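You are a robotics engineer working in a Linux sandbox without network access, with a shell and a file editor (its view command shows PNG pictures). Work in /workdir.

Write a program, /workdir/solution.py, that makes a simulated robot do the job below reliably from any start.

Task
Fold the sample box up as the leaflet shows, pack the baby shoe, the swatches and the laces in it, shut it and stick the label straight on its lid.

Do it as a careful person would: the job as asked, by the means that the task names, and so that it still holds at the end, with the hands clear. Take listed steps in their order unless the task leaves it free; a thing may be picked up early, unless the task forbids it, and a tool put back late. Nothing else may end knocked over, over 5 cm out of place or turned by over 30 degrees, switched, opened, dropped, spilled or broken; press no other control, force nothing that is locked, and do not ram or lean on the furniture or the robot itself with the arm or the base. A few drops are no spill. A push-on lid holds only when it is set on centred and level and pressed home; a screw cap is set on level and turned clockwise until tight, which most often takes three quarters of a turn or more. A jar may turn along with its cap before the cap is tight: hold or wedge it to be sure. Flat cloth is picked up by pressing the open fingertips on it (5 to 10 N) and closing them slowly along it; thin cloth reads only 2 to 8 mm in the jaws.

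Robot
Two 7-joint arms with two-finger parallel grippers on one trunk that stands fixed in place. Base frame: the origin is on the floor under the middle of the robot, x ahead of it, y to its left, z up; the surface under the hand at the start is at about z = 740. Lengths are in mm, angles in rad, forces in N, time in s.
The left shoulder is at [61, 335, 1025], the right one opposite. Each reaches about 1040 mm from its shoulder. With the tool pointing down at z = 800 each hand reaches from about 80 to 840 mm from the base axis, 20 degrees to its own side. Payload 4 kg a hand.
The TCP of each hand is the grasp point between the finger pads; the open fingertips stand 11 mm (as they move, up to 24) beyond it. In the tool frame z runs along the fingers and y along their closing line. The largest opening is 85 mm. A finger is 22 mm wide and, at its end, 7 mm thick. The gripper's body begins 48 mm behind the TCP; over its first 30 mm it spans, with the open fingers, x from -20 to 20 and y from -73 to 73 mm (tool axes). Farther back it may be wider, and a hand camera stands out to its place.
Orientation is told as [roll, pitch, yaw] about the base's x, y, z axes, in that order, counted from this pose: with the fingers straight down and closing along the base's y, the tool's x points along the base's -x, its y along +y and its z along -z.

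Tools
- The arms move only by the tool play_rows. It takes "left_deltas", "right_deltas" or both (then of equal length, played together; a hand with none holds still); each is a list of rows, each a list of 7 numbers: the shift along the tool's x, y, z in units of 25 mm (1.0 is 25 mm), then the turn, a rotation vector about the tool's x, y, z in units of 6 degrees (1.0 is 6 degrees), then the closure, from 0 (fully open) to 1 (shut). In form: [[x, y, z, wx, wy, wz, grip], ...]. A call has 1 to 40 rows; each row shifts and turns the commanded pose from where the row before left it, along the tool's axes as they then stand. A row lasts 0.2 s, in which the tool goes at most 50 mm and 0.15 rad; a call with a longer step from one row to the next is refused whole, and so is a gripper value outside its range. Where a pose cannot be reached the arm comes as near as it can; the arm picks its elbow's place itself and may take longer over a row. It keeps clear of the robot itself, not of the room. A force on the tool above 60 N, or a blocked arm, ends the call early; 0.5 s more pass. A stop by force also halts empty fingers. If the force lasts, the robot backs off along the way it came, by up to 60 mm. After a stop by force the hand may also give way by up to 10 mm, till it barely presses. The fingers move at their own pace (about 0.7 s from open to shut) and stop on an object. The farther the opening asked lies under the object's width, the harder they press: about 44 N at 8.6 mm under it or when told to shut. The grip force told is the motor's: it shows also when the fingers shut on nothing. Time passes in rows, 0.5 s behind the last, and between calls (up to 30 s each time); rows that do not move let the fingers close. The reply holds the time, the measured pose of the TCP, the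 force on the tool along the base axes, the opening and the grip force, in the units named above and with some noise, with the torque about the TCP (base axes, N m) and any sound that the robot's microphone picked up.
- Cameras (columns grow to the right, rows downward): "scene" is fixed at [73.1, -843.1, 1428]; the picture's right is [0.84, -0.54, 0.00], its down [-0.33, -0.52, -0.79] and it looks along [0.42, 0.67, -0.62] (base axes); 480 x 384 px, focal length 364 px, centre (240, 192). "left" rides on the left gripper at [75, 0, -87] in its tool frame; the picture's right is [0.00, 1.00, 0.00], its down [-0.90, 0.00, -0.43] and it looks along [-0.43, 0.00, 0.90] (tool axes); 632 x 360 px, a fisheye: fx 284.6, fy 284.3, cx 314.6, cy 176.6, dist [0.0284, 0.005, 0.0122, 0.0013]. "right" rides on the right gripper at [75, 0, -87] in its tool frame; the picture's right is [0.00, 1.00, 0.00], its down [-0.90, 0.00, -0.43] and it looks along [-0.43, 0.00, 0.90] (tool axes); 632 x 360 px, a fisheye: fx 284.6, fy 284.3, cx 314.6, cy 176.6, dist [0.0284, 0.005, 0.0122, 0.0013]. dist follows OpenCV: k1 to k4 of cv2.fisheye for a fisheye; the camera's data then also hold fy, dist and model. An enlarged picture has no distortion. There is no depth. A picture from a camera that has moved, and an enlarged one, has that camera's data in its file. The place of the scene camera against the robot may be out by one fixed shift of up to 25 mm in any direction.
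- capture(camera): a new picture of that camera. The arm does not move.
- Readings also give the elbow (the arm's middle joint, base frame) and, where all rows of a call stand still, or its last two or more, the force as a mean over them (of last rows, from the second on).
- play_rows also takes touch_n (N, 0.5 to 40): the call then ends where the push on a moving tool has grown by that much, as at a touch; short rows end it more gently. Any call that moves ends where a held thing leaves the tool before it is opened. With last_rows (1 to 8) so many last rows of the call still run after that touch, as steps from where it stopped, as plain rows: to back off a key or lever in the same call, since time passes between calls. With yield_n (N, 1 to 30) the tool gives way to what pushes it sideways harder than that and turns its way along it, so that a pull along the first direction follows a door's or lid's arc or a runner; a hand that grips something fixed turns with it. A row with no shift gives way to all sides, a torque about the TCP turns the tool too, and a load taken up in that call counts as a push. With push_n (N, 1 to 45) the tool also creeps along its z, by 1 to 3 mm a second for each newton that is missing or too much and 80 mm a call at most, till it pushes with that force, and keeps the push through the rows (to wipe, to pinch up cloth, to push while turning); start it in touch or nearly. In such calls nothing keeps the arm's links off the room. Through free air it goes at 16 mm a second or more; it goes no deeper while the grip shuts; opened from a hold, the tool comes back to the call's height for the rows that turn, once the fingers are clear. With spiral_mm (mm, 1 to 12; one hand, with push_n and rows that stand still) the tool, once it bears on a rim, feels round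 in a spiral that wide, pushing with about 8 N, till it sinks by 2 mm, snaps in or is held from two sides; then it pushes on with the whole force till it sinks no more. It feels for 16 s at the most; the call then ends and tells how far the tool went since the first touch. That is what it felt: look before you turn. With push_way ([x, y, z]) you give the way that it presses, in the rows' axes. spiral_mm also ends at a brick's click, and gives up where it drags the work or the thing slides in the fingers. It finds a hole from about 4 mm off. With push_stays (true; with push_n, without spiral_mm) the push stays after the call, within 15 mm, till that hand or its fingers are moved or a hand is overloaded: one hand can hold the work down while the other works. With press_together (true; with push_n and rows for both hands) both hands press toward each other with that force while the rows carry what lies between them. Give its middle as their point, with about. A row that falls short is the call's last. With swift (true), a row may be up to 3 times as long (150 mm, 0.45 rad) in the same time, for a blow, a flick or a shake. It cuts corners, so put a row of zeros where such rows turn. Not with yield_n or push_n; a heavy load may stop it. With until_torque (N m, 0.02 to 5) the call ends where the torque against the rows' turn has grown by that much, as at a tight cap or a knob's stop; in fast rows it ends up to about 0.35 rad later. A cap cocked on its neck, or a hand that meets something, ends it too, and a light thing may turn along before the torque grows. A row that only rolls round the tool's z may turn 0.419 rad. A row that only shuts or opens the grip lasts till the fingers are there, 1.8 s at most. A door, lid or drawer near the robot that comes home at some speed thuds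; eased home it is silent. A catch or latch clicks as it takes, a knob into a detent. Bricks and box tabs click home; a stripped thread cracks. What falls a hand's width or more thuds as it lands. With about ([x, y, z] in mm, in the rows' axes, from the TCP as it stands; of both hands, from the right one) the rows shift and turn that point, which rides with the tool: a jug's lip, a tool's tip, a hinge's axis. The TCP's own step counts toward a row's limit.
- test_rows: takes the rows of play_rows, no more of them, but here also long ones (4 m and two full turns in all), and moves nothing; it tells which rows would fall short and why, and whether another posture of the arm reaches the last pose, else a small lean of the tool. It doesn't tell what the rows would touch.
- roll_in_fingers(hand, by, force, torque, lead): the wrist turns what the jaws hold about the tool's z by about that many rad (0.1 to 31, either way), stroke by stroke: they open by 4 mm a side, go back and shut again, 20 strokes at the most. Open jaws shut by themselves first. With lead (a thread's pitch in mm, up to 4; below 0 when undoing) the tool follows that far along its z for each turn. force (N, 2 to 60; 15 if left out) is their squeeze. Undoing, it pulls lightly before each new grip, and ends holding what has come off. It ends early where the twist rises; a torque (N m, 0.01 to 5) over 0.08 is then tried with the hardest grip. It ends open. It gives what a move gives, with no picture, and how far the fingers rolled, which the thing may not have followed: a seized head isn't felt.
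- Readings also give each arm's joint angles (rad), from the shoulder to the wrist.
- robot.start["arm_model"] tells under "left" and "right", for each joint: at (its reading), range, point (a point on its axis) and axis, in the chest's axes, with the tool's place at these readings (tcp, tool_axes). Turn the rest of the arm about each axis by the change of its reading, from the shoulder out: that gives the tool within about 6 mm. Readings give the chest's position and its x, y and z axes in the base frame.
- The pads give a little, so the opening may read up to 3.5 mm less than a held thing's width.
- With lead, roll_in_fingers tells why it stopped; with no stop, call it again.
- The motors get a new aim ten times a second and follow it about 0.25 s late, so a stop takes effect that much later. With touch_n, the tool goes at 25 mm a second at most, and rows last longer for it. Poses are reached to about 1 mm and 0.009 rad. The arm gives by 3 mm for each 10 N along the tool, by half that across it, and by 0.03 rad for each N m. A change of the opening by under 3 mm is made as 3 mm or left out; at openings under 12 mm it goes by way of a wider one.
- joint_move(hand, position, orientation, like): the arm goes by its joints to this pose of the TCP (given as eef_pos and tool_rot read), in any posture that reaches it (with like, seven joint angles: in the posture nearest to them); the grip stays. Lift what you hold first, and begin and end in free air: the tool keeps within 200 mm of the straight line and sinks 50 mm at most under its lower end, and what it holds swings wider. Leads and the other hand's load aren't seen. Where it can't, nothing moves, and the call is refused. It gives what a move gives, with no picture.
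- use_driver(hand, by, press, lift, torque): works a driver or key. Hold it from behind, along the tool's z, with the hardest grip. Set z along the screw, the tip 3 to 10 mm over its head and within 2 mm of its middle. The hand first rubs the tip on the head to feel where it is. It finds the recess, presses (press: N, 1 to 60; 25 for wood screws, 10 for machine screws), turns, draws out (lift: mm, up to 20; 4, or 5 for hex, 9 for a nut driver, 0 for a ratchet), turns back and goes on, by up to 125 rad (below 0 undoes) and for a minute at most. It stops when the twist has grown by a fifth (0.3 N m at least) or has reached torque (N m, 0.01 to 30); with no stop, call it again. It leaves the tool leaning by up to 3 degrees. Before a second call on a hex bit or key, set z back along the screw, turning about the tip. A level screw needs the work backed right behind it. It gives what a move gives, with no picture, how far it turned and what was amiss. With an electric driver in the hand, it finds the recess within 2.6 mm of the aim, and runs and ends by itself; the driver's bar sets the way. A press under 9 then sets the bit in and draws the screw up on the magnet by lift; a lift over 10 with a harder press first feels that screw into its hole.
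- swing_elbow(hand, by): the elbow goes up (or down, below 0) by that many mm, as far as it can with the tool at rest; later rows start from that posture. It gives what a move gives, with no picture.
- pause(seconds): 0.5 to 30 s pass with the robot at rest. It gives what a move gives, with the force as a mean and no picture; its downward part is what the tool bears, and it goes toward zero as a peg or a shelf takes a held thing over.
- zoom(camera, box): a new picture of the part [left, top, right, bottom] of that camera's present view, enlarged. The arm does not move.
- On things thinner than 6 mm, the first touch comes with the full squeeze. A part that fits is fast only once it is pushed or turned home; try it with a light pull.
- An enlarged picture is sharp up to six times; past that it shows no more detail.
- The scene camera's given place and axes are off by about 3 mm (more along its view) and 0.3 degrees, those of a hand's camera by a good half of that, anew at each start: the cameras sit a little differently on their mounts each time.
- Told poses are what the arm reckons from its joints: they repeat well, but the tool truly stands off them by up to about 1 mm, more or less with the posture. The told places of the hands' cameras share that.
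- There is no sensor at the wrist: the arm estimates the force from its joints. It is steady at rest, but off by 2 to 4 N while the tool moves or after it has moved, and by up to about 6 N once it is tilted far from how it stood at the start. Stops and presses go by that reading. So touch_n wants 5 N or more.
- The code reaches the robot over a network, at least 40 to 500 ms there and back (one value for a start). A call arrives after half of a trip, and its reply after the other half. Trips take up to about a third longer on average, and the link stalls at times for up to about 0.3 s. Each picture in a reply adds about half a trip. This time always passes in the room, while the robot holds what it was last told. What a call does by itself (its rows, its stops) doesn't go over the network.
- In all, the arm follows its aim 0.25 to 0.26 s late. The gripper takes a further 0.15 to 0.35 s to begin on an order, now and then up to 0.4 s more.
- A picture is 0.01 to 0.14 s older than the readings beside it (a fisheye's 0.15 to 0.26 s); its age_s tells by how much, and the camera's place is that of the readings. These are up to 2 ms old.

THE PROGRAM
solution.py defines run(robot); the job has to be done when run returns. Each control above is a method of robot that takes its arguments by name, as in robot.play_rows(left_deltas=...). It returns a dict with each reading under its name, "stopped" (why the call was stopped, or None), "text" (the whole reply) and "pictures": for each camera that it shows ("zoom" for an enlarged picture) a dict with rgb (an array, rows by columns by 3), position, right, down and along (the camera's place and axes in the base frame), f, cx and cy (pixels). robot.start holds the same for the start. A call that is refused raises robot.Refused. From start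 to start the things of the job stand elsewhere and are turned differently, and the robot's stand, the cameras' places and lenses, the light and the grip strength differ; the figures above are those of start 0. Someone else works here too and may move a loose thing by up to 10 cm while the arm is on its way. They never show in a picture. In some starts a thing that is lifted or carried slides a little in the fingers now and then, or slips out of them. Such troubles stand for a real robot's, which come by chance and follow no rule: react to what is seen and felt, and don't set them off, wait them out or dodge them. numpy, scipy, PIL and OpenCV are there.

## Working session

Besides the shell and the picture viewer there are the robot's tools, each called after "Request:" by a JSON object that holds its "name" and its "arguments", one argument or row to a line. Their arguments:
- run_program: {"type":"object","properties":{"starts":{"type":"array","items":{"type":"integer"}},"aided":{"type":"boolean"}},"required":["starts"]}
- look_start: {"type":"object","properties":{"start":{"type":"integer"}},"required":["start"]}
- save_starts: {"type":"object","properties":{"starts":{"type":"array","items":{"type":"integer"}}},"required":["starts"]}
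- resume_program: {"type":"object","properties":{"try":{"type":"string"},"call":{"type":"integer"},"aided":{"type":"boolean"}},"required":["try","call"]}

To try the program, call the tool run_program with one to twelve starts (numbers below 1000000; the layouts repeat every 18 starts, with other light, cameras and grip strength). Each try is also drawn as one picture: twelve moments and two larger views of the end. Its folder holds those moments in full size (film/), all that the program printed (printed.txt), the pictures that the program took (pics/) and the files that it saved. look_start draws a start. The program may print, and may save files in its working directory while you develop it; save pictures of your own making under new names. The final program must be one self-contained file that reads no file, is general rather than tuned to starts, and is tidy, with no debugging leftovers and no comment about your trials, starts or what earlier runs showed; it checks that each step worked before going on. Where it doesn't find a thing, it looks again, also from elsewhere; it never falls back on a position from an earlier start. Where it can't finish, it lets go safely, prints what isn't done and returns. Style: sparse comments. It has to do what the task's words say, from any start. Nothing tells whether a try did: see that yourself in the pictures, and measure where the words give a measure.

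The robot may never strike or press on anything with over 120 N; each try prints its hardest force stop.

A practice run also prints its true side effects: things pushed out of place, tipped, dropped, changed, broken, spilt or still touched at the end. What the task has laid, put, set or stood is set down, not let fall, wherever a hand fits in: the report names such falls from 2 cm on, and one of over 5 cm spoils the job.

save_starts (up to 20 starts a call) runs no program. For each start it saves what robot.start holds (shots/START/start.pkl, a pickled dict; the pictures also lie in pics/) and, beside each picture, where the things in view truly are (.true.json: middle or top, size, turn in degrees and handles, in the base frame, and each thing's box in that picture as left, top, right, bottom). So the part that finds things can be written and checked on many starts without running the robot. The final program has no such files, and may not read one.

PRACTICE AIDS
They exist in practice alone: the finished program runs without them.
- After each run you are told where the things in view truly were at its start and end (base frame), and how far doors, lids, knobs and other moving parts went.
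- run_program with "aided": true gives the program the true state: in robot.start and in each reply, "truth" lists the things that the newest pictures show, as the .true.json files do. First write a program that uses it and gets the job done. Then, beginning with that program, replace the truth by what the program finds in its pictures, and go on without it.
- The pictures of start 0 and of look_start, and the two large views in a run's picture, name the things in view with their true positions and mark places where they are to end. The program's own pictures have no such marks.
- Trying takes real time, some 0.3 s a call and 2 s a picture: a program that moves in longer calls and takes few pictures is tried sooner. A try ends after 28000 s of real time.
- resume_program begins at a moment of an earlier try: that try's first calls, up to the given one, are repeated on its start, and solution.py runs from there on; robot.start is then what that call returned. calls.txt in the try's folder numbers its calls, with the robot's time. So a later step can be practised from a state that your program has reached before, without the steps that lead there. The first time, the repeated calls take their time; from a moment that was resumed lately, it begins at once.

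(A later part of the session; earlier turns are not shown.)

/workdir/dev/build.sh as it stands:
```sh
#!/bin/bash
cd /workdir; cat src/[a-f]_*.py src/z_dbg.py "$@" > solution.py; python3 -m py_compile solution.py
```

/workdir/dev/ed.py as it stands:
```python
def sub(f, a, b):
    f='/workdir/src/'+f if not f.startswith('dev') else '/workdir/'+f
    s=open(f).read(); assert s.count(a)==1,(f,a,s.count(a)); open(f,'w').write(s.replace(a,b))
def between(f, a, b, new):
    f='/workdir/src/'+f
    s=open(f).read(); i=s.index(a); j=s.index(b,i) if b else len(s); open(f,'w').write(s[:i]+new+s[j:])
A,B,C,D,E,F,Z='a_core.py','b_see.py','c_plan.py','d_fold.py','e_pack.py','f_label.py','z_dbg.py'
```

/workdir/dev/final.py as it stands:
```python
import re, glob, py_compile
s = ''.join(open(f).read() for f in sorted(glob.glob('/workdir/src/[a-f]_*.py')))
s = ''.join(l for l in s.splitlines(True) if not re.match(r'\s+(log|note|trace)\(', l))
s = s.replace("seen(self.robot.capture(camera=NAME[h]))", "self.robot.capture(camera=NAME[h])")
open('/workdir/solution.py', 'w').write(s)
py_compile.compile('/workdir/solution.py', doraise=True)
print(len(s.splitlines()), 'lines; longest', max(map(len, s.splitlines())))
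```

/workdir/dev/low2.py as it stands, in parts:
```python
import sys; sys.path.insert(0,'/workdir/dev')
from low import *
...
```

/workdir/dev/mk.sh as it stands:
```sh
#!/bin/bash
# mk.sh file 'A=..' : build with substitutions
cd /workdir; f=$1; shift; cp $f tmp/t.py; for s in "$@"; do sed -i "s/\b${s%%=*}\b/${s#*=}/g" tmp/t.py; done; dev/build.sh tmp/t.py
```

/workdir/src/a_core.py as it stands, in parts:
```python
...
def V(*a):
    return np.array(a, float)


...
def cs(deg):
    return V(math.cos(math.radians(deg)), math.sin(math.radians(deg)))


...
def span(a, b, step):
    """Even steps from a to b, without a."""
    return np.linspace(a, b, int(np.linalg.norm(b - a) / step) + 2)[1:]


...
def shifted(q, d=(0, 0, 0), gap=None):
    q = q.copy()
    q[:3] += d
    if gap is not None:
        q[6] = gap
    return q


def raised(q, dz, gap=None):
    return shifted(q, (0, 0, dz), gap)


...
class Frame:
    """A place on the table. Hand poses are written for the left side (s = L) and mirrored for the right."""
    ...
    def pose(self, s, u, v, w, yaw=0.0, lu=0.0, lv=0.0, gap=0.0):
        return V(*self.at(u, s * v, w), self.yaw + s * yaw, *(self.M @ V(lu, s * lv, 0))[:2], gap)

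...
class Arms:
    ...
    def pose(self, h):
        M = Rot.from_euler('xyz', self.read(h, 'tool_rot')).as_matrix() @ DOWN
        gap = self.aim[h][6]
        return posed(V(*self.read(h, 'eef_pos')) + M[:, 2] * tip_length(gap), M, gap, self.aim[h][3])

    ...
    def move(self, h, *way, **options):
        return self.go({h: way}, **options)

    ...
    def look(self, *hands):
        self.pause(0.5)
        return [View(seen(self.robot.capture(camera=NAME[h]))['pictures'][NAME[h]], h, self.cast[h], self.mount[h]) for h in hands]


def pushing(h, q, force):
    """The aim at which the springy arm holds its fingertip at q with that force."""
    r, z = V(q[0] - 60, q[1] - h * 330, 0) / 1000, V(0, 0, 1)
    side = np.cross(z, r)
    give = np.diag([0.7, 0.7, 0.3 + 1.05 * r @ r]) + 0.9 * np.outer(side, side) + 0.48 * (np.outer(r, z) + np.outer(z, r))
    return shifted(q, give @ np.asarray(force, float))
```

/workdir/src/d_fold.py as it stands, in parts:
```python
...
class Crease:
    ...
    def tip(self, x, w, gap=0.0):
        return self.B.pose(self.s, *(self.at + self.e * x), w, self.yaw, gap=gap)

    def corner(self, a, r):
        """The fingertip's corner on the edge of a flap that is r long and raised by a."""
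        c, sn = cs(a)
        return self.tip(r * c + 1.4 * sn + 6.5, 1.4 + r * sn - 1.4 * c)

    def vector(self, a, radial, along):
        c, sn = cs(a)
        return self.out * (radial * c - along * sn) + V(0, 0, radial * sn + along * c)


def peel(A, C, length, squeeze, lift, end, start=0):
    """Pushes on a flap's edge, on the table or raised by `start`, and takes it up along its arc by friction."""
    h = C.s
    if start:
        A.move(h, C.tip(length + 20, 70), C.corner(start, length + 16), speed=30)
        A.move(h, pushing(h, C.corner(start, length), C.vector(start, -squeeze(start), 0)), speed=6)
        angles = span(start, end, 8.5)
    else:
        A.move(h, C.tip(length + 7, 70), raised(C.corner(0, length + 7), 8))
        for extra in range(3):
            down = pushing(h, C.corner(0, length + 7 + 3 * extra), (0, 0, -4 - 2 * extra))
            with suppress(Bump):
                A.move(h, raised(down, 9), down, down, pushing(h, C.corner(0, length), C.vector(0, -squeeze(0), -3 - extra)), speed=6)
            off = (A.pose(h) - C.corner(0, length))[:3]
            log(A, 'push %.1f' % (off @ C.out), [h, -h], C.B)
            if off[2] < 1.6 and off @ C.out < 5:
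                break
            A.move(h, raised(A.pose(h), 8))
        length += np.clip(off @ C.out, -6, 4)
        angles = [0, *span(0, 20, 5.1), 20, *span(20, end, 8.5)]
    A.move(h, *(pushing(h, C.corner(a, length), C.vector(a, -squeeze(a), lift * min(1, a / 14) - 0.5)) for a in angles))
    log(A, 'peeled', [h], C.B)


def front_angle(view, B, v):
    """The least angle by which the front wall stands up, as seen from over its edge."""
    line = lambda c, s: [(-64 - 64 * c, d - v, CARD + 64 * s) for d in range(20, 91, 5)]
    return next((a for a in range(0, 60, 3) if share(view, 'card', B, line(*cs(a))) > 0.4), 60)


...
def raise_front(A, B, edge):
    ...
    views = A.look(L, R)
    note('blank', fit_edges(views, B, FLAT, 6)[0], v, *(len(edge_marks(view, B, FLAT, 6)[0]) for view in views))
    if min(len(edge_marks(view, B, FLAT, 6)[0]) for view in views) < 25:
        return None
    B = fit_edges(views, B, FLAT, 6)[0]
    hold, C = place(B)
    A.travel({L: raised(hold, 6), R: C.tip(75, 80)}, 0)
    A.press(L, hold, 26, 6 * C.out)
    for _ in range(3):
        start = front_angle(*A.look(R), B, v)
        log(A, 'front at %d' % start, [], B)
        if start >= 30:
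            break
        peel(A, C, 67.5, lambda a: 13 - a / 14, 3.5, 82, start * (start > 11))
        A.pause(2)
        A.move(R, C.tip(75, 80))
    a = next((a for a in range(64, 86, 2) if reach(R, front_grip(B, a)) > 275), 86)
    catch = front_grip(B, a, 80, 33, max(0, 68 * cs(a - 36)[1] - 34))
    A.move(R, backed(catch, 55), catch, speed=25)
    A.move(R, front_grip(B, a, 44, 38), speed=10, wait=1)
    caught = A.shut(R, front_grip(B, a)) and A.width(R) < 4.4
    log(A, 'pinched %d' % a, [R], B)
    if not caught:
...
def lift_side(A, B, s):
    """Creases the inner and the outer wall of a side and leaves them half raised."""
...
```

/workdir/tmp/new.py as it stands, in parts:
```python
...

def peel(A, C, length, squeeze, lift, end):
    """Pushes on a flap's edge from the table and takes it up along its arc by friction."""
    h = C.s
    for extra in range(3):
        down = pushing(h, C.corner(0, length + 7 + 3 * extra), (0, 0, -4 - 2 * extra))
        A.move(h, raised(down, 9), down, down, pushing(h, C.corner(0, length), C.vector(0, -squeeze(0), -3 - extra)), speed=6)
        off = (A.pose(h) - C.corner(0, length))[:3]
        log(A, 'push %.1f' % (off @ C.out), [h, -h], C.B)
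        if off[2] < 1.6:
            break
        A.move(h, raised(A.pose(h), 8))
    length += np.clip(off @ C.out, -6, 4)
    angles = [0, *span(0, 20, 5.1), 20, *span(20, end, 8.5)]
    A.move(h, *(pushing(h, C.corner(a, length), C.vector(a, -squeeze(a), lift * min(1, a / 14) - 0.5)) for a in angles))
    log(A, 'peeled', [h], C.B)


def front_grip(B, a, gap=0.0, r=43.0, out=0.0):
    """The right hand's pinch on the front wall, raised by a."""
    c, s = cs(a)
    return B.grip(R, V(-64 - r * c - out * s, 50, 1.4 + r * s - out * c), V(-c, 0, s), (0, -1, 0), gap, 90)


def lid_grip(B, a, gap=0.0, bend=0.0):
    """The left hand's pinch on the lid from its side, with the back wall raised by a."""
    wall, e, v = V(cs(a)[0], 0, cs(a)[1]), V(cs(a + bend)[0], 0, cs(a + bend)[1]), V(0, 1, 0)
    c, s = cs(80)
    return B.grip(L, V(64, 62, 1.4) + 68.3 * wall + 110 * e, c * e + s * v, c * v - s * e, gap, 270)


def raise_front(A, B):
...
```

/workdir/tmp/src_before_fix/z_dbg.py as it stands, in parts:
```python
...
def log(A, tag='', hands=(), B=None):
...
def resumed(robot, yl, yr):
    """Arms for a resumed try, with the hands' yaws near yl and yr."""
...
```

Request:
{"name": "resume_program", "arguments": {
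  "try": "079_start456",
  "call": 24,
  "aided": true
}}

```text
start 456: the program ran to its end; ended at 65 s after 20 calls; force stops 0; side effects: sample box is still touched; picture: runs/085_start456/film.png
truly, at the start (base frame, mm): sample box middle [490.0, -49.0, 741.0], turned -69.0 degrees; baby shoe middle [459.0, -343.0, 762.0], turned 76.0 degrees; sample box inside top [493.0, -48.0, 743.0], turned -69.0 degrees; swatches middle [716.0, -307.0, 748.0], turned 154.0 degrees; laces middle [569.0, 400.0, 749.0], turned 6.0 degrees; label middle [738.0, 260.0, 815.0], turned -95.0 degrees; sample box right front ear middle [443.0, -195.0, 741.0], turned to -0.0 degrees (shut 90.0, open 0.0); sample box right inner wall middle [563.0, -237.0, 741.0], turned to 0.0 degrees (shut 90.0, open 0.0); sample box right wall top middle [550.0, -203.0, 741.0], turned to 0.0 degrees (shut 90.0, open 0.0); sample box right outer wall middle [536.0, -168.0, 741.0], turned to 0.0 degrees (shut 90.0, open 0.0); sample box left wall top middle [430.0, 104.0, 741.0], turned to 0.0 degrees (shut 90.0, open 0.0); sample box left inner wall middle [416.0, 138.0, 741.0], turned to 0.0 degrees (shut 90.0, open 0.0); sample box left outer wall middle [443.0, 69.0, 741.0], turned to 0.0 degrees (shut 90.0, open 0.0); sample box left back ear middle [537.0, 96.0, 741.0], turned to 0.0 degrees (shut 90.0, open 0.0); sample box left front ear middle [356.0, 26.0, 741.0], turned to -0.0 degrees (shut 90.0, open 0.0); sample box front wall middle [399.0, -85.0, 741.0], turned to 0.0 degrees (shut 90.0, open 0.0)
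truly, at the end (base frame, mm): sample box middle [490.0, -50.0, 741.0], turned -69.0 degrees; baby shoe middle [459.0, -343.0, 762.0], turned 76.0 degrees; sample box inside top [493.0, -48.0, 743.0], turned -69.0 degrees; swatches middle [716.0, -307.0, 748.0], turned 154.0 degrees; laces middle [569.0, 400.0, 749.0], turned 6.0 degrees; label middle [738.0, 260.0, 815.0], turned -95.0 degrees; sample box right outer wall middle [536.0, -169.0, 741.0], turned to 0.0 degrees (shut 90.0, open 0.0); sample box back wall middle [581.0, -14.0, 741.0], turned to 0.0 degrees (shut 90.0, open 0.0); sample box right front ear middle [451.0, -193.0, 764.0], turned to 0.0 degrees (shut 90.0, open 0.0); sample box right back ear middle [623.0, -125.0, 742.0], turned to 0.0 degrees (shut 90.0, open 0.0); sample box front wall middle [407.0, -82.0, 764.0], turned to 42.9 degrees (shut 90.0, open 0.0); sample box right wall top middle [550.0, -203.0, 742.0], turned to -0.0 degrees (shut 90.0, open 0.0); sample box right inner wall middle [563.0, -238.0, 742.0], turned to -0.0 degrees (shut 90.0, open 0.0); sample box left outer wall middle [443.0, 69.0, 742.0], turned to 0.0 degrees (shut 90.0, open 0.0); sample box lid middle [671.0, 21.0, 742.0], turned to -0.0 degrees (shut 90.0, open 0.0); sample box right lid wing middle [711.0, -79.0, 742.0], turned to 0.0 degrees (shut 90.0, open 0.0)
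truly, parts that move: sample box right front ear turns from 90 (shut) to 0 (open) degrees: -0 at the start, -0 to -0 on the way, 0 at the end; sample box right inner wall turns from 90 (shut) to 0 (open) degrees: 0 at the start, 0 to 0 on the way, -0 at the end; sample box right wall top turns from 90 (shut) to 0 (open) degrees: 0 at the start, 0 to 0 on the way, -0 at the end; sample box right outer wall turns from 90 (shut) to 0 (open) degrees: 0 at the start, 0 to 0 on the way, 0 at the end; sample box left wall top turns from 90 (shut) to 0 (open) degrees: 0 at the start, 0 to 0 on the way, 0 at the end; sample box left inner wall turns from 90 (shut) to 0 (open) degrees: 0 at the start, 0 to 0 on the way, 0 at the end; sample box left outer wall turns from 90 (shut) to 0 (open) degrees: 0 at the start, 0 to 0 on the way, 0 at the end; sample box left back ear turns from 90 (shut) to 0 (open) degrees: 0 at the start, 0 to 0 on the way, 0 at the end
```

```bash
cd /workdir; cat $(ls -d runs/* | tail -1)/log.txt | cut -c1-220; dev/mk.sh dev/t_peel4.py 'START=15'
```

```text
r 66.0 [0.0, 0.0, 0.0, 0.3, 0.7, 0.7, 0.7, 0.7, 0.8, 0.9]
r 67.5 [0.0, 0.0, 0.0, 0.0, 0.1, 0.6, 0.7, 0.7, 0.7, 0.8]
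a 3 tip u -143.0 w 2.8 f [-12.6   2.1   3.2]  F 11.0 edge-low u -130.5 w 12.9
a 11 tip u -141.9 w 8.0 f [-11.8   2.4   2.4]  F 15.6 edge-low u -129.4 w 18.2
a 20 tip u -138.3 w 18.1 f [-10.9   1.8   1.7]  F 24.7 edge-low u -125.9 w 28.3
a 28 tip u -134.0 w 26.5 f [-9.   1.9  1.7]  F 32.8 edge-low u -121.5 w 36.8
a 36 tip u -127.7 w 34.9 f [-8.2  0.9  0.8]  F 41.4 edge-low u -115.6 w 45.0
a 45 tip u -121.2 w 42.2 f [-7.5  0.2  1.4]  F 48.9 edge-low u -109.4 w 51.3
a 53 tip u -114.8 w 48.1 f [-6.   1.   0.5]  F 55.4 edge-low u -103.5 w 56.2
a 61 tip u -106.1 w 53.5 f [-5.5  0.3  1.2]  F 63.9 edge-low u -95.0 w 61.4
a 70 tip u -97.1 w 58.4 f [-4.6 -0.1  0.5]  F 71.9 edge-low u -86.3 w 65.1
a 78 tip u -87.2 w 60.9 f [-5.2 -1.6  2.5]  F 80.6 edge-low u -76.4 w 67.8
rest 42 t65 r[-138.5 -67.6 79.9] d[-1 -0 0] f[-0 -0 1] e46 j14,26,-16|11,37,73 box1,-0,-1/0 F43
```

Request:
{"name": "resume_program", "arguments": {
  "try": "079_start456",
  "call": 24,
  "aided": true
}}

```text
start 456: the program ran to its end; ended at 64 s after 19 calls; force stops 0; side effects: sample box is still touched; picture: runs/086_start456/film.png
truly, at the start (base frame, mm): sample box middle [490.0, -49.0, 741.0], turned -69.0 degrees; baby shoe middle [459.0, -343.0, 762.0], turned 76.0 degrees; sample box inside top [493.0, -48.0, 743.0], turned -69.0 degrees; swatches middle [716.0, -307.0, 748.0], turned 154.0 degrees; laces middle [569.0, 400.0, 749.0], turned 6.0 degrees; label middle [738.0, 260.0, 815.0], turned -95.0 degrees; sample box right front ear middle [443.0, -195.0, 741.0], turned to -0.0 degrees (shut 90.0, open 0.0); sample box right inner wall middle [563.0, -237.0, 741.0], turned to 0.0 degrees (shut 90.0, open 0.0); sample box right wall top middle [550.0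, -203.0, 741.0], turned to 0.0 degrees (shut 90.0, open 0.0); sample box right outer wall middle [536.0, -168.0, 741.0], turned to 0.0 degrees (shut 90.0, open 0.0); sample box left wall top middle [430.0, 104.0, 741.0], turned to 0.0 degrees (shut 90.0, open 0.0); sample box left inner wall middle [416.0, 138.0, 741.0], turned to 0.0 degrees (shut 90.0, open 0.0); sample box left outer wall middle [443.0, 69.0, 741.0], turned to 0.0 degrees (shut 90.0, open 0.0); sample box left back ear middle [537.0, 96.0, 741.0], turned to 0.0 degrees (shut 90.0, open 0.0); sample box left front ear middle [356.0, 26.0, 741.0], turned to -0.0 degrees (shut 90.0, open 0.0); sample box front wall middle [399.0, -85.0, 741.0], turned to 0.0 degrees (shut 90.0, open 0.0)
truly, at the end (base frame, mm): sample box middle [490.0, -50.0, 741.0], turned -69.0 degrees; baby shoe middle [459.0, -343.0, 762.0], turned 76.0 degrees; sample box inside top [493.0, -48.0, 743.0], turned -69.0 degrees; swatches middle [716.0, -307.0, 748.0], turned 154.0 degrees; laces middle [569.0, 400.0, 749.0], turned 6.0 degrees; label middle [738.0, 260.0, 815.0], turned -95.0 degrees; sample box right outer wall middle [536.0, -169.0, 741.0], turned to 0.0 degrees (shut 90.0, open 0.0); sample box back wall middle [581.0, -14.0, 741.0], turned to 0.0 degrees (shut 90.0, open 0.0); sample box right back ear middle [623.0, -125.0, 742.0], turned to 0.0 degrees (shut 90.0, open 0.0); sample box right wall top middle [549.0, -204.0, 742.0], turned to -0.0 degrees (shut 90.0, open 0.0); sample box right front ear middle [443.0, -195.0, 748.0], turned to 0.0 degrees (shut 90.0, open 0.0); sample box front wall middle [399.0, -85.0, 748.0], turned to 11.4 degrees (shut 90.0, open 0.0); sample box right inner wall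 middle [563.0, -238.0, 742.0], turned to -0.0 degrees (shut 90.0, open 0.0); sample box left outer wall middle [443.0, 69.0, 742.0], turned to 0.0 degrees (shut 90.0, open 0.0); sample box lid middle [671.0, 21.0, 742.0], turned to -0.0 degrees (shut 90.0, open 0.0); sample box right lid wing middle [711.0, -79.0, 741.0], turned to 0.0 degrees (shut 90.0, open 0.0)
truly, parts that move: sample box right front ear turns from 90 (shut) to 0 (open) degrees: -0 at the start, -0 to -0 on the way, 0 at the end; sample box right inner wall turns from 90 (shut) to 0 (open) degrees: 0 at the start, 0 to 0 on the way, -0 at the end; sample box right wall top turns from 90 (shut) to 0 (open) degrees: 0 at the start, 0 to 0 on the way, -0 at the end; sample box right outer wall turns from 90 (shut) to 0 (open) degrees: 0 at the start, 0 to 0 on the way, 0 at the end; sample box left wall top turns from 90 (shut) to 0 (open) degrees: 0 at the start, 0 to 0 on the way, 0 at the end; sample box left inner wall turns from 90 (shut) to 0 (open) degrees: 0 at the start, 0 to 0 on the way, 0 at the end; sample box left outer wall turns from 90 (shut) to 0 (open) degrees: 0 at the start, 0 to 0 on the way, 0 at the end; sample box left back ear turns from 90 (shut) to 0 (open) degrees: 0 at the start, 0 to 0 on the way, 0 at the end
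```

```bash
cd /workdir; cat $(ls -d runs/* | tail -1)/log.txt | cut -c1-220
```

```text
r 66.0 [0.0, 0.0, 0.0, 0.3, 0.7, 0.7, 0.7, 0.7, 0.8, 0.9]
r 67.5 [0.0, 0.0, 0.0, 0.0, 0.2, 0.6, 0.7, 0.7, 0.7, 0.8]
a 15 tip u -135.7 w 12.3 f [-5.6  2.2  2.2]  F 10.5 edge-low u -130.6 w 12.3
a 23 tip u -133.3 w 21.4 f [-6.1  0.9  0.6]  F 18.7 edge-low u -128.4 w 21.7
a 31 tip u -130.4 w 28.5 f [-6.9  0.6 -0.2]  F 25.0 edge-low u -125.8 w 28.7
a 39 tip u -125.6 w 37.3 f [-7.   1.2  0.9]  F 32.4 edge-low u -121.7 w 36.4
a 46 tip u -116.0 w 43.7 f [-1.1  0.3 -0.1]  F 11.4 edge-low u -130.4 w 13.4
a 54 tip u -109.8 w 50.3 f [-1.4 -0.4 -0.2]  F 11.4 edge-low u -130.4 w 13.4
a 62 tip u -102.3 w 55.1 f [-1.8 -0.4  0.9]  F 11.4 edge-low u -130.4 w 13.4
a 70 tip u -94.0 w 58.3 f [-1.7 -0.6  0.1]  F 11.4 edge-low u -130.4 w 13.4
a 78 tip u -84.5 w 61.6 f [-1.2 -1.   0.3]  F 11.4 edge-low u -130.4 w 13.4
rest 0 t64 r[-138.7 -68.3 80.1] d[-0 0 -0] f[-1 -1 1] e46 j14,26,-16|11,37,73 box1,-0,-1/0 F11
```

```bash
cd /workdir; python3 - <<'E'
import sys
sys.path.insert(0,'/workdir/dev')
from ed import *
between(D,'def peel(','def front_angle','''def peel(A, C, length, squeeze, lift, end):
    """Pushes on the edge of a flat flap and takes it up along its arc by friction."""
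    h = C.s
    A.move(h, C.tip(length + 7, 70), raised(C.corner(0, length + 7), 8))
    for extra in range(3):
        down = pushing(h, C.corner(0, length + 7 + 3 * extra), (0, 0, -4 - 2 * extra))
        with suppress(Bump):
            A.move(h, raised(down, 9), down, down, pushing(h, C.corner(0, length), C.vector(0, -squeeze(0), -3 - extra)), speed=6)
        off = (A.pose(h) - C.corner(0, length))[:3]
        log(A, 'push %.1f' % (off @ C.out), [h, -h], C.B)
        if off[2] < 1.6 and off @ C.out < 5:
            break
        A.move(h, raised(A.pose(h), 8))
    length += np.clip(off @ C.out, -6, 4)
    angles = [0, *span(0, 20, 5.1), 20, *span(20, end, 8.5)]
    A.move(h, *(pushing(h, C.corner(a, length), C.vector(a, -squeeze(a), lift * min(1, a / 14) - 0.5)) for a in angles))
    log(A, 'peeled', [h], C.B)


def push_up(A, C, length, start, end):
    """Raises a flap that stands at `start` or somewhat higher with the side of the finger."""
    beside_edge = lambda a, off=0: C.tip(length * cs(a)[0] + 11.5 + off, max(1, length * cs(a)[1] - 8))
    push = lambda a, lift: pushing(C.s, beside_edge(a), V(0, 0, lift) - np.interp(a, (20, 60), (12, 6)) * C.out)
    A.move(C.s, C.tip(length + 24, 70), raised(beside_edge(start, 12), 10), speed=30)
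    A.move(C.s, beside_edge(start, 12), push(start, 0), speed=6)
    A.move(C.s, *(push(a, 2) for a in span(start, end, 8.5)))
    log(A, 'pushed up', [C.s], C.B)


''')
sub(D,'''    for _ in range(3):
        start = front_angle(*A.look(R), B, v)''','''    for attempt in range(4):
        start = front_angle(*A.look(R), B, v)''')
sub(D,'''        peel(A, C, 67.5, lambda a: 13 - a / 14, 3.5, 82, start * (start > 11))
''','''        # A wall that slipped off the finger looks flat, but stands too high to be peeled.
        if start > 6 or attempt % 2:
            push_up(A, C, 67.5, start, 78)
        else:
            peel(A, C, 67.5, lambda a: 13 - a / 14, 3.5, 82)
''')
sub(D,'''    for _ in range(3):
        peel(A, C, 66, lambda a: 11 - a / 20, 2.5, 92)
''','''    for attempt in range(4):
        if attempt % 2:
            push_up(A, C, 66, 0, 84)
        else:
            peel(A, C, 66, lambda a: 11 - a / 20, 2.5, 92)
''')
E
grep -n -E "^(box|behind|push|peeled|hem|let go|ear)" runs/079_start452/log.txt | cut -c1-200 | head -30; sed -n 1,200p runs/079_start452/calls.txt | cut -c1-80 | sed -n 50,100p
```

```text
13:push -0.1 t35 r[-137.9 -30.1 0.2] d[9 -1 0] f[-16 1 5] e66 j39,38,-19|24,26,28 l[10.2 -25.2 5.4] d[-8 5 -15] f[1 0 30] e47 j13,45,-11|-52,26,11 box-1,0,0/0
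14:peeled t39 r[-81.8 -30.3 67.3] d[2 -1 -2] f[-6 -1 6] e75 j31,34,-24|20,41,38 box-1,0,0/0 F81
25:box t99 box0,2,1/0 Lid-22
26:ear t106 r[-45.0 -46.4 14.2] d[-2 0 -0] f[-1 -3 -2] e173 j-11,55,-46|18,33,146 box0,2,-0/0 F78 RFe167
27:ear t114 r[46.5 -46.3 13.6] d[0 0 0] f[-4 -4 0] e112 j-1,47,-30|23,2,143 box-1,2,-0/0 RFe93 RBe172
30:box t127 box1,2,0/0
31:behind 0.00 0.99 t127 box1,2,0/0
32:push -3.1 t131 r[-0.6 -237.5 0.2] d[-0 6 -1] f[1 -9 3] e108 j-9,44,-30|38,35,135 l[75.7 65.0 177.6] d[-1 1 -9] f[1 1 16] e33 j-10,56,-7|-78,78,-32 w3.1 box-0,2,0/0
33:peeled t135 r[-1.5 -172.9 62.8] d[0 0 -2] f[-2 -4 4] e112 j-5,39,-36|32,45,133 box-0,4,0/0 RT9 RI80
34:hem t138 r[0.6 -186.0 41.9] d[-1 -1 -1] f[-0 -1 0] e198 j-37,53,-55|28,33,155 w3.1 box-0,2,0/0 RT5 RI56
35:let go t144 r[-0.2 -157.4 142.8] d[0 -1 -1] f[-0 -2 -1] e138 j-18,35,-51|25,53,140 w39.9 box-0,1,0/0 RO34 RT1 RI37
47:box t200 box-2,-0,0/0 B88 Lid-23
48:ear t206 l[-46.5 46.4 14.3] d[-0 -0 -0] f[-0 0 1] e158 j-6,53,-42|12,27,145 box-2,-0,-1/0 LFe171
49:ear t215 l[46.2 45.4 13.6] d[0 1 0] f[-5 -2 0] e95 j5,45,-24|15,0,141 box-1,-0,-1/0 LFe95 LBe172
51:box t220 box-2,-0,-1/0
52:behind 0.00 0.91 t220 box-2,-0,-1/0
53:push -2.7 t224 l[-1.3 237.9 0.1] d[0 -6 -1] f[-2 10 5] e109 j-5,44,-30|38,35,127 r[-11.9 -91.5 44.5] d[-2 0 -7] f[-1 -2 16] e91 j10,41,-28|27,43,128 w9.7 box-2,-1,-1/0
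54:peeled t228 l[-2.1 172.9 65.5] d[1 -0 -4] f[-2 4 11] e111 j0,39,-35|30,46,127 box-2,-3,-1/0 LT4 LI83
55:hem t232 l[-0.1 186.3 41.4] d[0 1 -0] f[-3 -4 3] e180 j-31,50,-50|23,27,152 w3.1 box-2,-1,-1/0 LI57
56:let go t237 l[-0.2 158.6 142.3] d[0 -1 -0] f[1 -0 -0] e114 j-10,32,-43|19,51,138 w39.9 box-2,-0,-1/0 LI37
68:box t285 box-0,1,-0/0
80:box t326 box-0,-0,-0/0
83:box t330 box-1,0,-0/0
92:box t361 box-0,0,-0/0
95:box t368 box-2,0,-0/0
104:box t400 box-2,1,-0/0
109:box t441 box-1,0,0/0 Lid-13 T4 RW102
118:box t501 box-1,2,-0/0
122:peeled t533 l[-42.2 35.0 90.6] d[0 0 1] f[-3 -2 -0] e56 j-53,56,-10|-81,59,95 box-206,-225,-25/0
127:box t560 box-0,1,-0/0
50 115.8 s play_rows
51 119.3 s play_rows
52 120.5 s play_rows
53 121.6 s play_rows
54 122.9 s play_rows
55 123.7 s play_rows
56 125.5 s play_rows
57 126.7 s pause
58 126.9 s capture
59 128.9 s play_rows
60 131.0 s play_rows
61 134.7 s play_rows
62 137.0 s play_rows
63 138.4 s play_rows
64 141.4 s play_rows
65 143.7 s play_rows
66 145.6 s play_rows
67 148.3 s play_rows
68 151.6 s play_rows
69 153.4 s play_rows
70 156.1 s play_rows
71 156.9 s play_rows
72 158.7 s play_rows
73 160.2 s play_rows
74 161.0 s play_rows
75 162.1 s play_rows
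76 163.1 s play_rows
77 164.2 s play_rows
78 165.1 s play_rows
79 165.9 s play_rows
80 168.0 s play_rows
81 169.9 s play_rows
82 171.6 s play_rows
83 172.6 s play_rows
84 174.3 s play_rows
85 175.5 s pause
86 175.6 s capture
87 177.3 s play_rows
88 178.5 s play_rows
89 180.0 s play_rows
90 181.0 s play_rows
91 181.9 s play_rows
92 182.9 s play_rows
93 186.4 s play_rows
94 189.1 s play_rows
95 193.8 s play_rows
96 198.6 s play_rows
97 199.8 s pause
98 199.9 s capture
99 206.4 s play_rows
100 208.8 s play_rows
```

```bash
cd /workdir; sed -n 28,30p runs/079_start452/log.txt | cut -c1-200; cat > dev/t_peel5.py <<'E'


def run(robot):
    global peel
    A = resumed(robot, 270, 0)
    B = Frame(BX, BY, BYAW)
    A.aim[L][6] = 0
    real = peel

    def short(A, C, length, squeeze, lift, end):
        global peel
        peel = real
        real(A, C, length, squeeze, lift, 30)
        A.move(C.s, shifted(A.aim[C.s], 15 * C.out), C.tip(80, 70), C.tip(20, 70))
        log(A, 'slipped', [C.s], C.B)

    peel = short
    lift_side(A, B, R)
E
```

```text
held t124 l[75.2 61.0 177.7] d[-1 1 -9] f[1 1 18] e32 j-10,56,-7|-78,78,-32 w3.1 box-1,-1,-0/0 F84 B92 Lid-10 RBe96
   spot shape 0.6 0.83 (467.4,-16.0,1.6) T(468,-14,2)
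box t127 box1,2,0/0
```

```bash
cd /workdir; dev/mk.sh dev/t_peel5.py 'BX=467.4' 'BY=-16.0' 'BYAW=1.6'
```

```text
(no output)
```

Request:
{"name": "resume_program", "arguments": {
  "try": "079_start452",
  "call": 58,
  "aided": true
}}

```text
start 452: the program ran to its end; ended at 168 s after 21 calls; force stops 0; side effects: sample box lid is still touched; sample box left dust is still touched; picture: runs/087_start452/film.png
truly, at the start (base frame, mm): sample box middle [400.0, 37.0, 741.0], turned -74.0 degrees; baby shoe middle [383.0, -278.0, 762.0], turned -141.0 degrees; sample box inside top [404.0, 38.0, 743.0], turned -74.0 degrees; swatches middle [564.0, -266.0, 748.0], turned -74.0 degrees; laces middle [315.0, 320.0, 749.0], turned -136.0 degrees; label middle [536.0, 310.0, 815.0], turned -62.0 degrees; label feeder middle [569.0, 327.0, 777.0], turned -62.0 degrees; sample box left lid wing middle [558.0, 194.0, 741.0], turned to 0.0 degrees (shut 90.0, open 0.0); sample box right wall top middle [445.0, -122.0, 741.0], turned to 0.0 degrees (shut 90.0, open 0.0); sample box right inner wall middle [455.0, -157.0, 741.0], turned to 0.0 degrees (shut 90.0, open 0.0); sample box left back ear middle [460.0, 178.0, 741.0], turned to 0.0 degrees (shut 90.0, open 0.0); sample box right outer wall middle [435.0, -86.0, 741.0], turned to 0.0 degrees (shut 90.0, open 0.0); sample box right front ear middle [339.0, -104.0, 741.0], turned to -0.0 degrees (shut 90.0, open 0.0); sample box left inner wall middle [344.0, 231.0, 741.0], turned to 0.0 degrees (shut 90.0, open 0.0); sample box right back ear middle [525.0, -51.0, 741.0], turned to 0.0 degrees (shut 90.0, open 0.0); sample box left wall top middle [355.0, 195.0, 741.0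], turned to 0.0 degrees (shut 90.0, open 0.0)
truly, at the end (base frame, mm): sample box middle [466.0, -15.0, 742.0], turned -89.0 degrees; baby shoe middle [383.0, -278.0, 762.0], turned -141.0 degrees; sample box inside top [470.0, -15.0, 743.0], turned -89.0 degrees; swatches middle [564.0, -266.0, 748.0], turned -74.0 degrees; laces middle [315.0, 320.0, 749.0], turned -136.0 degrees; label middle [536.0, 310.0, 815.0], turned -62.0 degrees; sample box left lid wing middle [533.0, 94.0, 872.0], turned to 0.6 degrees (shut 90.0, open 0.0); sample box right inner wall middle [470.0, -181.0, 815.0], turned to 36.5 degrees (shut 90.0, open 0.0); sample box right lid wing middle [539.0, -121.0, 872.0], turned to -1.2 degrees (shut 90.0, open 0.0); sample box tuck flap middle [548.0, -13.0, 963.0], turned to 0.2 degrees (shut 90.0, open 0.0); sample box lid middle [536.0, -13.0, 871.0], turned to -9.6 degrees (shut 90.0, open 0.0); sample box right wall top middle [470.0, -168.0, 782.0], turned to 0.4 degrees (shut 90.0, open 0.0); sample box right outer wall middle [469.0, -137.0, 761.0], turned to 34.1 degrees (shut 90.0, open 0.0); sample box left back ear middle [526.0, 105.0, 774.0], turned to 0.1 degrees (shut 90.0, open 0.0); sample box right front ear middle [430.0, -105.0, 777.0], turned to 92.5 degrees (shut 90.0, open 0.0); sample box right back ear middle [503.0, -101.0, 773.0], turned to 95.5 degrees (shut 90.0, open 0.0)
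truly, parts that move: sample box left lid wing turns from 90 (shut) to 0 (open) degrees: 0 at the start, -0.4 to 1 on the way, 0.6 at the end; sample box right wall top turns from 90 (shut) to 0 (open) degrees: 0 at the start, -0.2 to 12.7 on the way, 0.4 at the end; sample box right inner wall turns from 90 (shut) to 0 (open) degrees: 0 at the start, 0 to 83.3 on the way, 36.5 at the end; sample box left back ear turns from 90 (shut) to 0 (open) degrees: 0 at the start, 0 to 0.1 on the way, 0.1 at the end; sample box right outer wall turns from 90 (shut) to 0 (open) degrees: 0 at the start, -1.8 to 75.9 on the way, 34.1 at the end; sample box right front ear turns from 90 (shut) to 0 (open) degrees: -0 at the start, -10.2 to 167.3 on the way, 92.5 at the end; sample box left inner wall turns from 90 (shut) to 0 (open) degrees: 0 at the start, 0 to 0 on the way, 0 at the end; sample box right back ear turns from 90 (shut) to 0 (open) degrees: 0 at the start, 0 to 172 on the way, 95.5 at the end
```

```bash
cd /workdir; cat $(ls -d runs/* | tail -1)/log.txt | cut -c1-240
```

```text
push -3.0 t131 r[0.0 -237.6 0.2] d[-1 6 -1] f[-1 -10 3] e109 j-9,44,-30|38,35,135 l[75.6 65.0 177.8] d[0 0 0] f[1 2 16] e34 j-10,56,-7|-78,78,-32 w3.1 box-0,2,0/0 B92 Lid-10 RFe92 RBe96
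peeled t134 r[-1.4 -228.3 30.3] d[1 6 0] f[-2 -11 3] e112 j-10,41,-33|35,40,136 box-0,4,0/0 RT13 RI13
slipped t135 r[-0.0 -188.1 69.5] d[0 -0 0] f[-1 -1 1] e114 j-8,38,-37|31,46,135 box-0,4,0/0 RT-0 RI0
hem t139 r[0.1 -186.7 41.7] d[-0 -0 -1] f[-1 -4 0] e198 j-37,53,-55|28,33,155 box-0,4,0/0
pushed up t146 r[0.1 -181.0 59.2] d[0 -0 -0] f[-1 -2 -0] e133 j-9,41,-42|37,47,129 box-0,3,0/0
hem t150 r[0.4 -185.9 41.7] d[-0 -1 -1] f[-1 -3 -1] e197 j-37,53,-55|28,33,154 box-0,3,0/0
push -4.4 t155 r[-0.1 -236.2 0.0] d[-1 5 -1] f[-1 -10 5] e126 j-12,45,-35|43,37,130 l[75.9 65.7 177.5] d[-0 -1 0] f[-0 1 15] e35 j-10,56,-7|-78,78,-32 w3.1 box-0,3,0/0
peeled t159 r[-0.9 -172.3 62.3] d[-0 -0 -2] f[0 -4 4] e129 j-8,41,-41|36,47,129 box-0,5,-1/0 RT5 RI83
hem t163 r[0.9 -184.8 41.5] d[-1 -2 -0] f[-0 -1 -0] e198 j-37,54,-55|28,33,154 w3.1 box-0,3,-1/0 RI57
let go t168 r[-0.1 -157.4 142.8] d[0 -1 -1] f[-1 -2 0] e134 j-18,34,-50|24,52,141 w39.9 box-1,1,-1/0 RO34 RT0 RI36
```

```bash
cd /workdir; sed -i 's/lift, 30)/lift, 50)/' dev/t_peel5.py; dev/mk.sh dev/t_peel5.py 'BX=467.4' 'BY=-16.0' 'BYAW=1.6'
```

```text
(no output)
```

Request:
{"name": "resume_program", "arguments": {
  "try": "079_start452",
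  "call": 58,
  "aided": true
}}

```text
start 452: the program ran to its end; ended at 158 s after 15 calls; force stops 0; side effects: sample box lid is still touched; sample box left dust is still touched; picture: runs/088_start452/film.png
truly, at the start (base frame, mm): sample box middle [400.0, 37.0, 741.0], turned -74.0 degrees; baby shoe middle [383.0, -278.0, 762.0], turned -141.0 degrees; sample box inside top [404.0, 38.0, 743.0], turned -74.0 degrees; swatches middle [564.0, -266.0, 748.0], turned -74.0 degrees; laces middle [315.0, 320.0, 749.0], turned -136.0 degrees; label middle [536.0, 310.0, 815.0], turned -62.0 degrees; label feeder middle [569.0, 327.0, 777.0], turned -62.0 degrees; sample box left lid wing middle [558.0, 194.0, 741.0], turned to 0.0 degrees (shut 90.0, open 0.0); sample box right wall top middle [445.0, -122.0, 741.0], turned to 0.0 degrees (shut 90.0, open 0.0); sample box right inner wall middle [455.0, -157.0, 741.0], turned to 0.0 degrees (shut 90.0, open 0.0); sample box left back ear middle [460.0, 178.0, 741.0], turned to 0.0 degrees (shut 90.0, open 0.0); sample box right outer wall middle [435.0, -86.0, 741.0], turned to 0.0 degrees (shut 90.0, open 0.0); sample box right front ear middle [339.0, -104.0, 741.0], turned to -0.0 degrees (shut 90.0, open 0.0); sample box left inner wall middle [344.0, 231.0, 741.0], turned to 0.0 degrees (shut 90.0, open 0.0); sample box right back ear middle [525.0, -51.0, 741.0], turned to 0.0 degrees (shut 90.0, open 0.0); sample box left wall top middle [355.0, 195.0, 741.0], turned to 0.0 degrees (shut 90.0, open 0.0)
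truly, at the end (base frame, mm): sample box middle [467.0, -16.0, 742.0], turned -88.0 degrees; baby shoe middle [383.0, -278.0, 762.0], turned -141.0 degrees; sample box inside top [471.0, -16.0, 743.0], turned -88.0 degrees; swatches middle [564.0, -266.0, 748.0], turned -74.0 degrees; laces middle [315.0, 320.0, 749.0], turned -136.0 degrees; label middle [536.0, 310.0, 815.0], turned -62.0 degrees; sample box left lid wing middle [533.0, 93.0, 872.0], turned to 0.1 degrees (shut 90.0, open 0.0); sample box right inner wall middle [472.0, -181.0, 817.0], turned to 34.6 degrees (shut 90.0, open 0.0); sample box right lid wing middle [540.0, -122.0, 872.0], turned to -1.2 degrees (shut 90.0, open 0.0); sample box tuck flap middle [548.0, -14.0, 963.0], turned to 0.2 degrees (shut 90.0, open 0.0); sample box lid middle [536.0, -14.0, 871.0], turned to -9.6 degrees (shut 90.0, open 0.0); sample box right wall top middle [471.0, -168.0, 784.0], turned to 0.9 degrees (shut 90.0, open 0.0); sample box right outer wall middle [470.0, -137.0, 762.0], turned to 36.0 degrees (shut 90.0, open 0.0); sample box right front ear middle [431.0, -106.0, 777.0], turned to 92.5 degrees (shut 90.0, open 0.0); sample box left back ear middle [526.0, 104.0, 774.0], turned to 0.1 degrees (shut 90.0, open 0.0); sample box right back ear middle [504.0, -102.0, 773.0], turned to 95.5 degrees (shut 90.0, open 0.0)
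truly, parts that move: sample box left lid wing turns from 90 (shut) to 0 (open) degrees: 0 at the start, 0 to 0.5 on the way, 0.1 at the end; sample box right wall top turns from 90 (shut) to 0 (open) degrees: 0 at the start, -0.5 to 14.4 on the way, 0.9 at the end; sample box right inner wall turns from 90 (shut) to 0 (open) degrees: 0 at the start, 0 to 74 on the way, 34.6 at the end; sample box left back ear turns from 90 (shut) to 0 (open) degrees: 0 at the start, 0 to 0.1 on the way, 0.1 at the end; sample box right outer wall turns from 90 (shut) to 0 (open) degrees: 0 at the start, 0 to 76.9 on the way, 36 at the end; sample box right front ear turns from 90 (shut) to 0 (open) degrees: -0 at the start, -0 to 92.5 on the way, 92.5 at the end; sample box left inner wall turns from 90 (shut) to 0 (open) degrees: 0 at the start, 0 to 0 on the way, 0 at the end; sample box right back ear turns from 90 (shut) to 0 (open) degrees: 0 at the start, 0 to 95.5 on the way, 95.5 at the end
```

```bash
cd /workdir; cat $(ls -d runs/* | tail -1)/log.txt | cut -c1-240
```

```text
push -3.0 t131 r[0.1 -237.6 0.0] d[-1 6 -1] f[-2 -10 6] e109 j-9,44,-30|38,35,135 l[75.6 65.1 177.8] d[0 -0 0] f[1 1 16] e34 j-10,56,-7|-78,78,-32 w3.1 box-0,2,0/0 B92 Lid-10 RFe92 RBe96
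peeled t134 r[-1.3 -215.6 48.3] d[-0 5 -2] f[-2 -10 5] e113 j-9,39,-35|33,42,136 box1,4,0/0 RT14 RI31
slipped t136 r[0.5 -188.4 70.0] d[-0 0 -0] f[-1 -1 3] e114 j-8,38,-37|31,46,135 box1,4,0/0 RT-0 RI10
hem t140 r[0.7 -186.7 41.4] d[-1 -0 -0] f[-1 -4 0] e196 j-37,53,-54|28,33,154 box1,4,0/0
pushed up t147 r[0.7 -181.3 59.1] d[-1 0 -0] f[-1 -3 1] e133 j-9,41,-42|37,46,129 box-0,4,0/0 RT13 RI74
hem t152 r[0.8 -185.1 40.7] d[-1 -2 1] f[-1 -1 -0] e198 j-37,53,-55|28,33,154 w3.1 box-0,1,0/0 RO2 RT6 RI55
let go t158 r[-0.0 -157.3 142.1] d[0 -1 -0] f[-2 -2 0] e134 j-18,35,-50|24,53,141 w39.9 box-0,0,0/0 RO36 RT1 RI35
```

```bash
cd /workdir; python3 dev/final.py; python3 dev/unused.py; cd dev; NEAR=12 OMP_NUM_THREADS=1 timeout 500 python3 dry.py 0 2 2>&1 | tail -5; cd ..; python3 dev/final.py; grep -n -E "truth|log\(|note\(|open\(" solution.py
```

```text
1456 lines; longest 135
unused def run
undefined set()
== 0 t482 calls 189 [] psi 75 []
== 2 t482 calls 189 [] psi 80 []
1456 lines; longest 135
387:    warm, steps = np.log(rgb[:, 0] / rgb[:, 2]), np.arange(-0.45, 0.7, 0.01)
404:        warm, rosy = np.log(r / b), np.log(r / g)
549:        step = np.log(np.maximum(light[2:], 0.05) / np.maximum(light[:-2], 0.05))
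660:    def note(self, views):
700:        self.note(views[2:])
```

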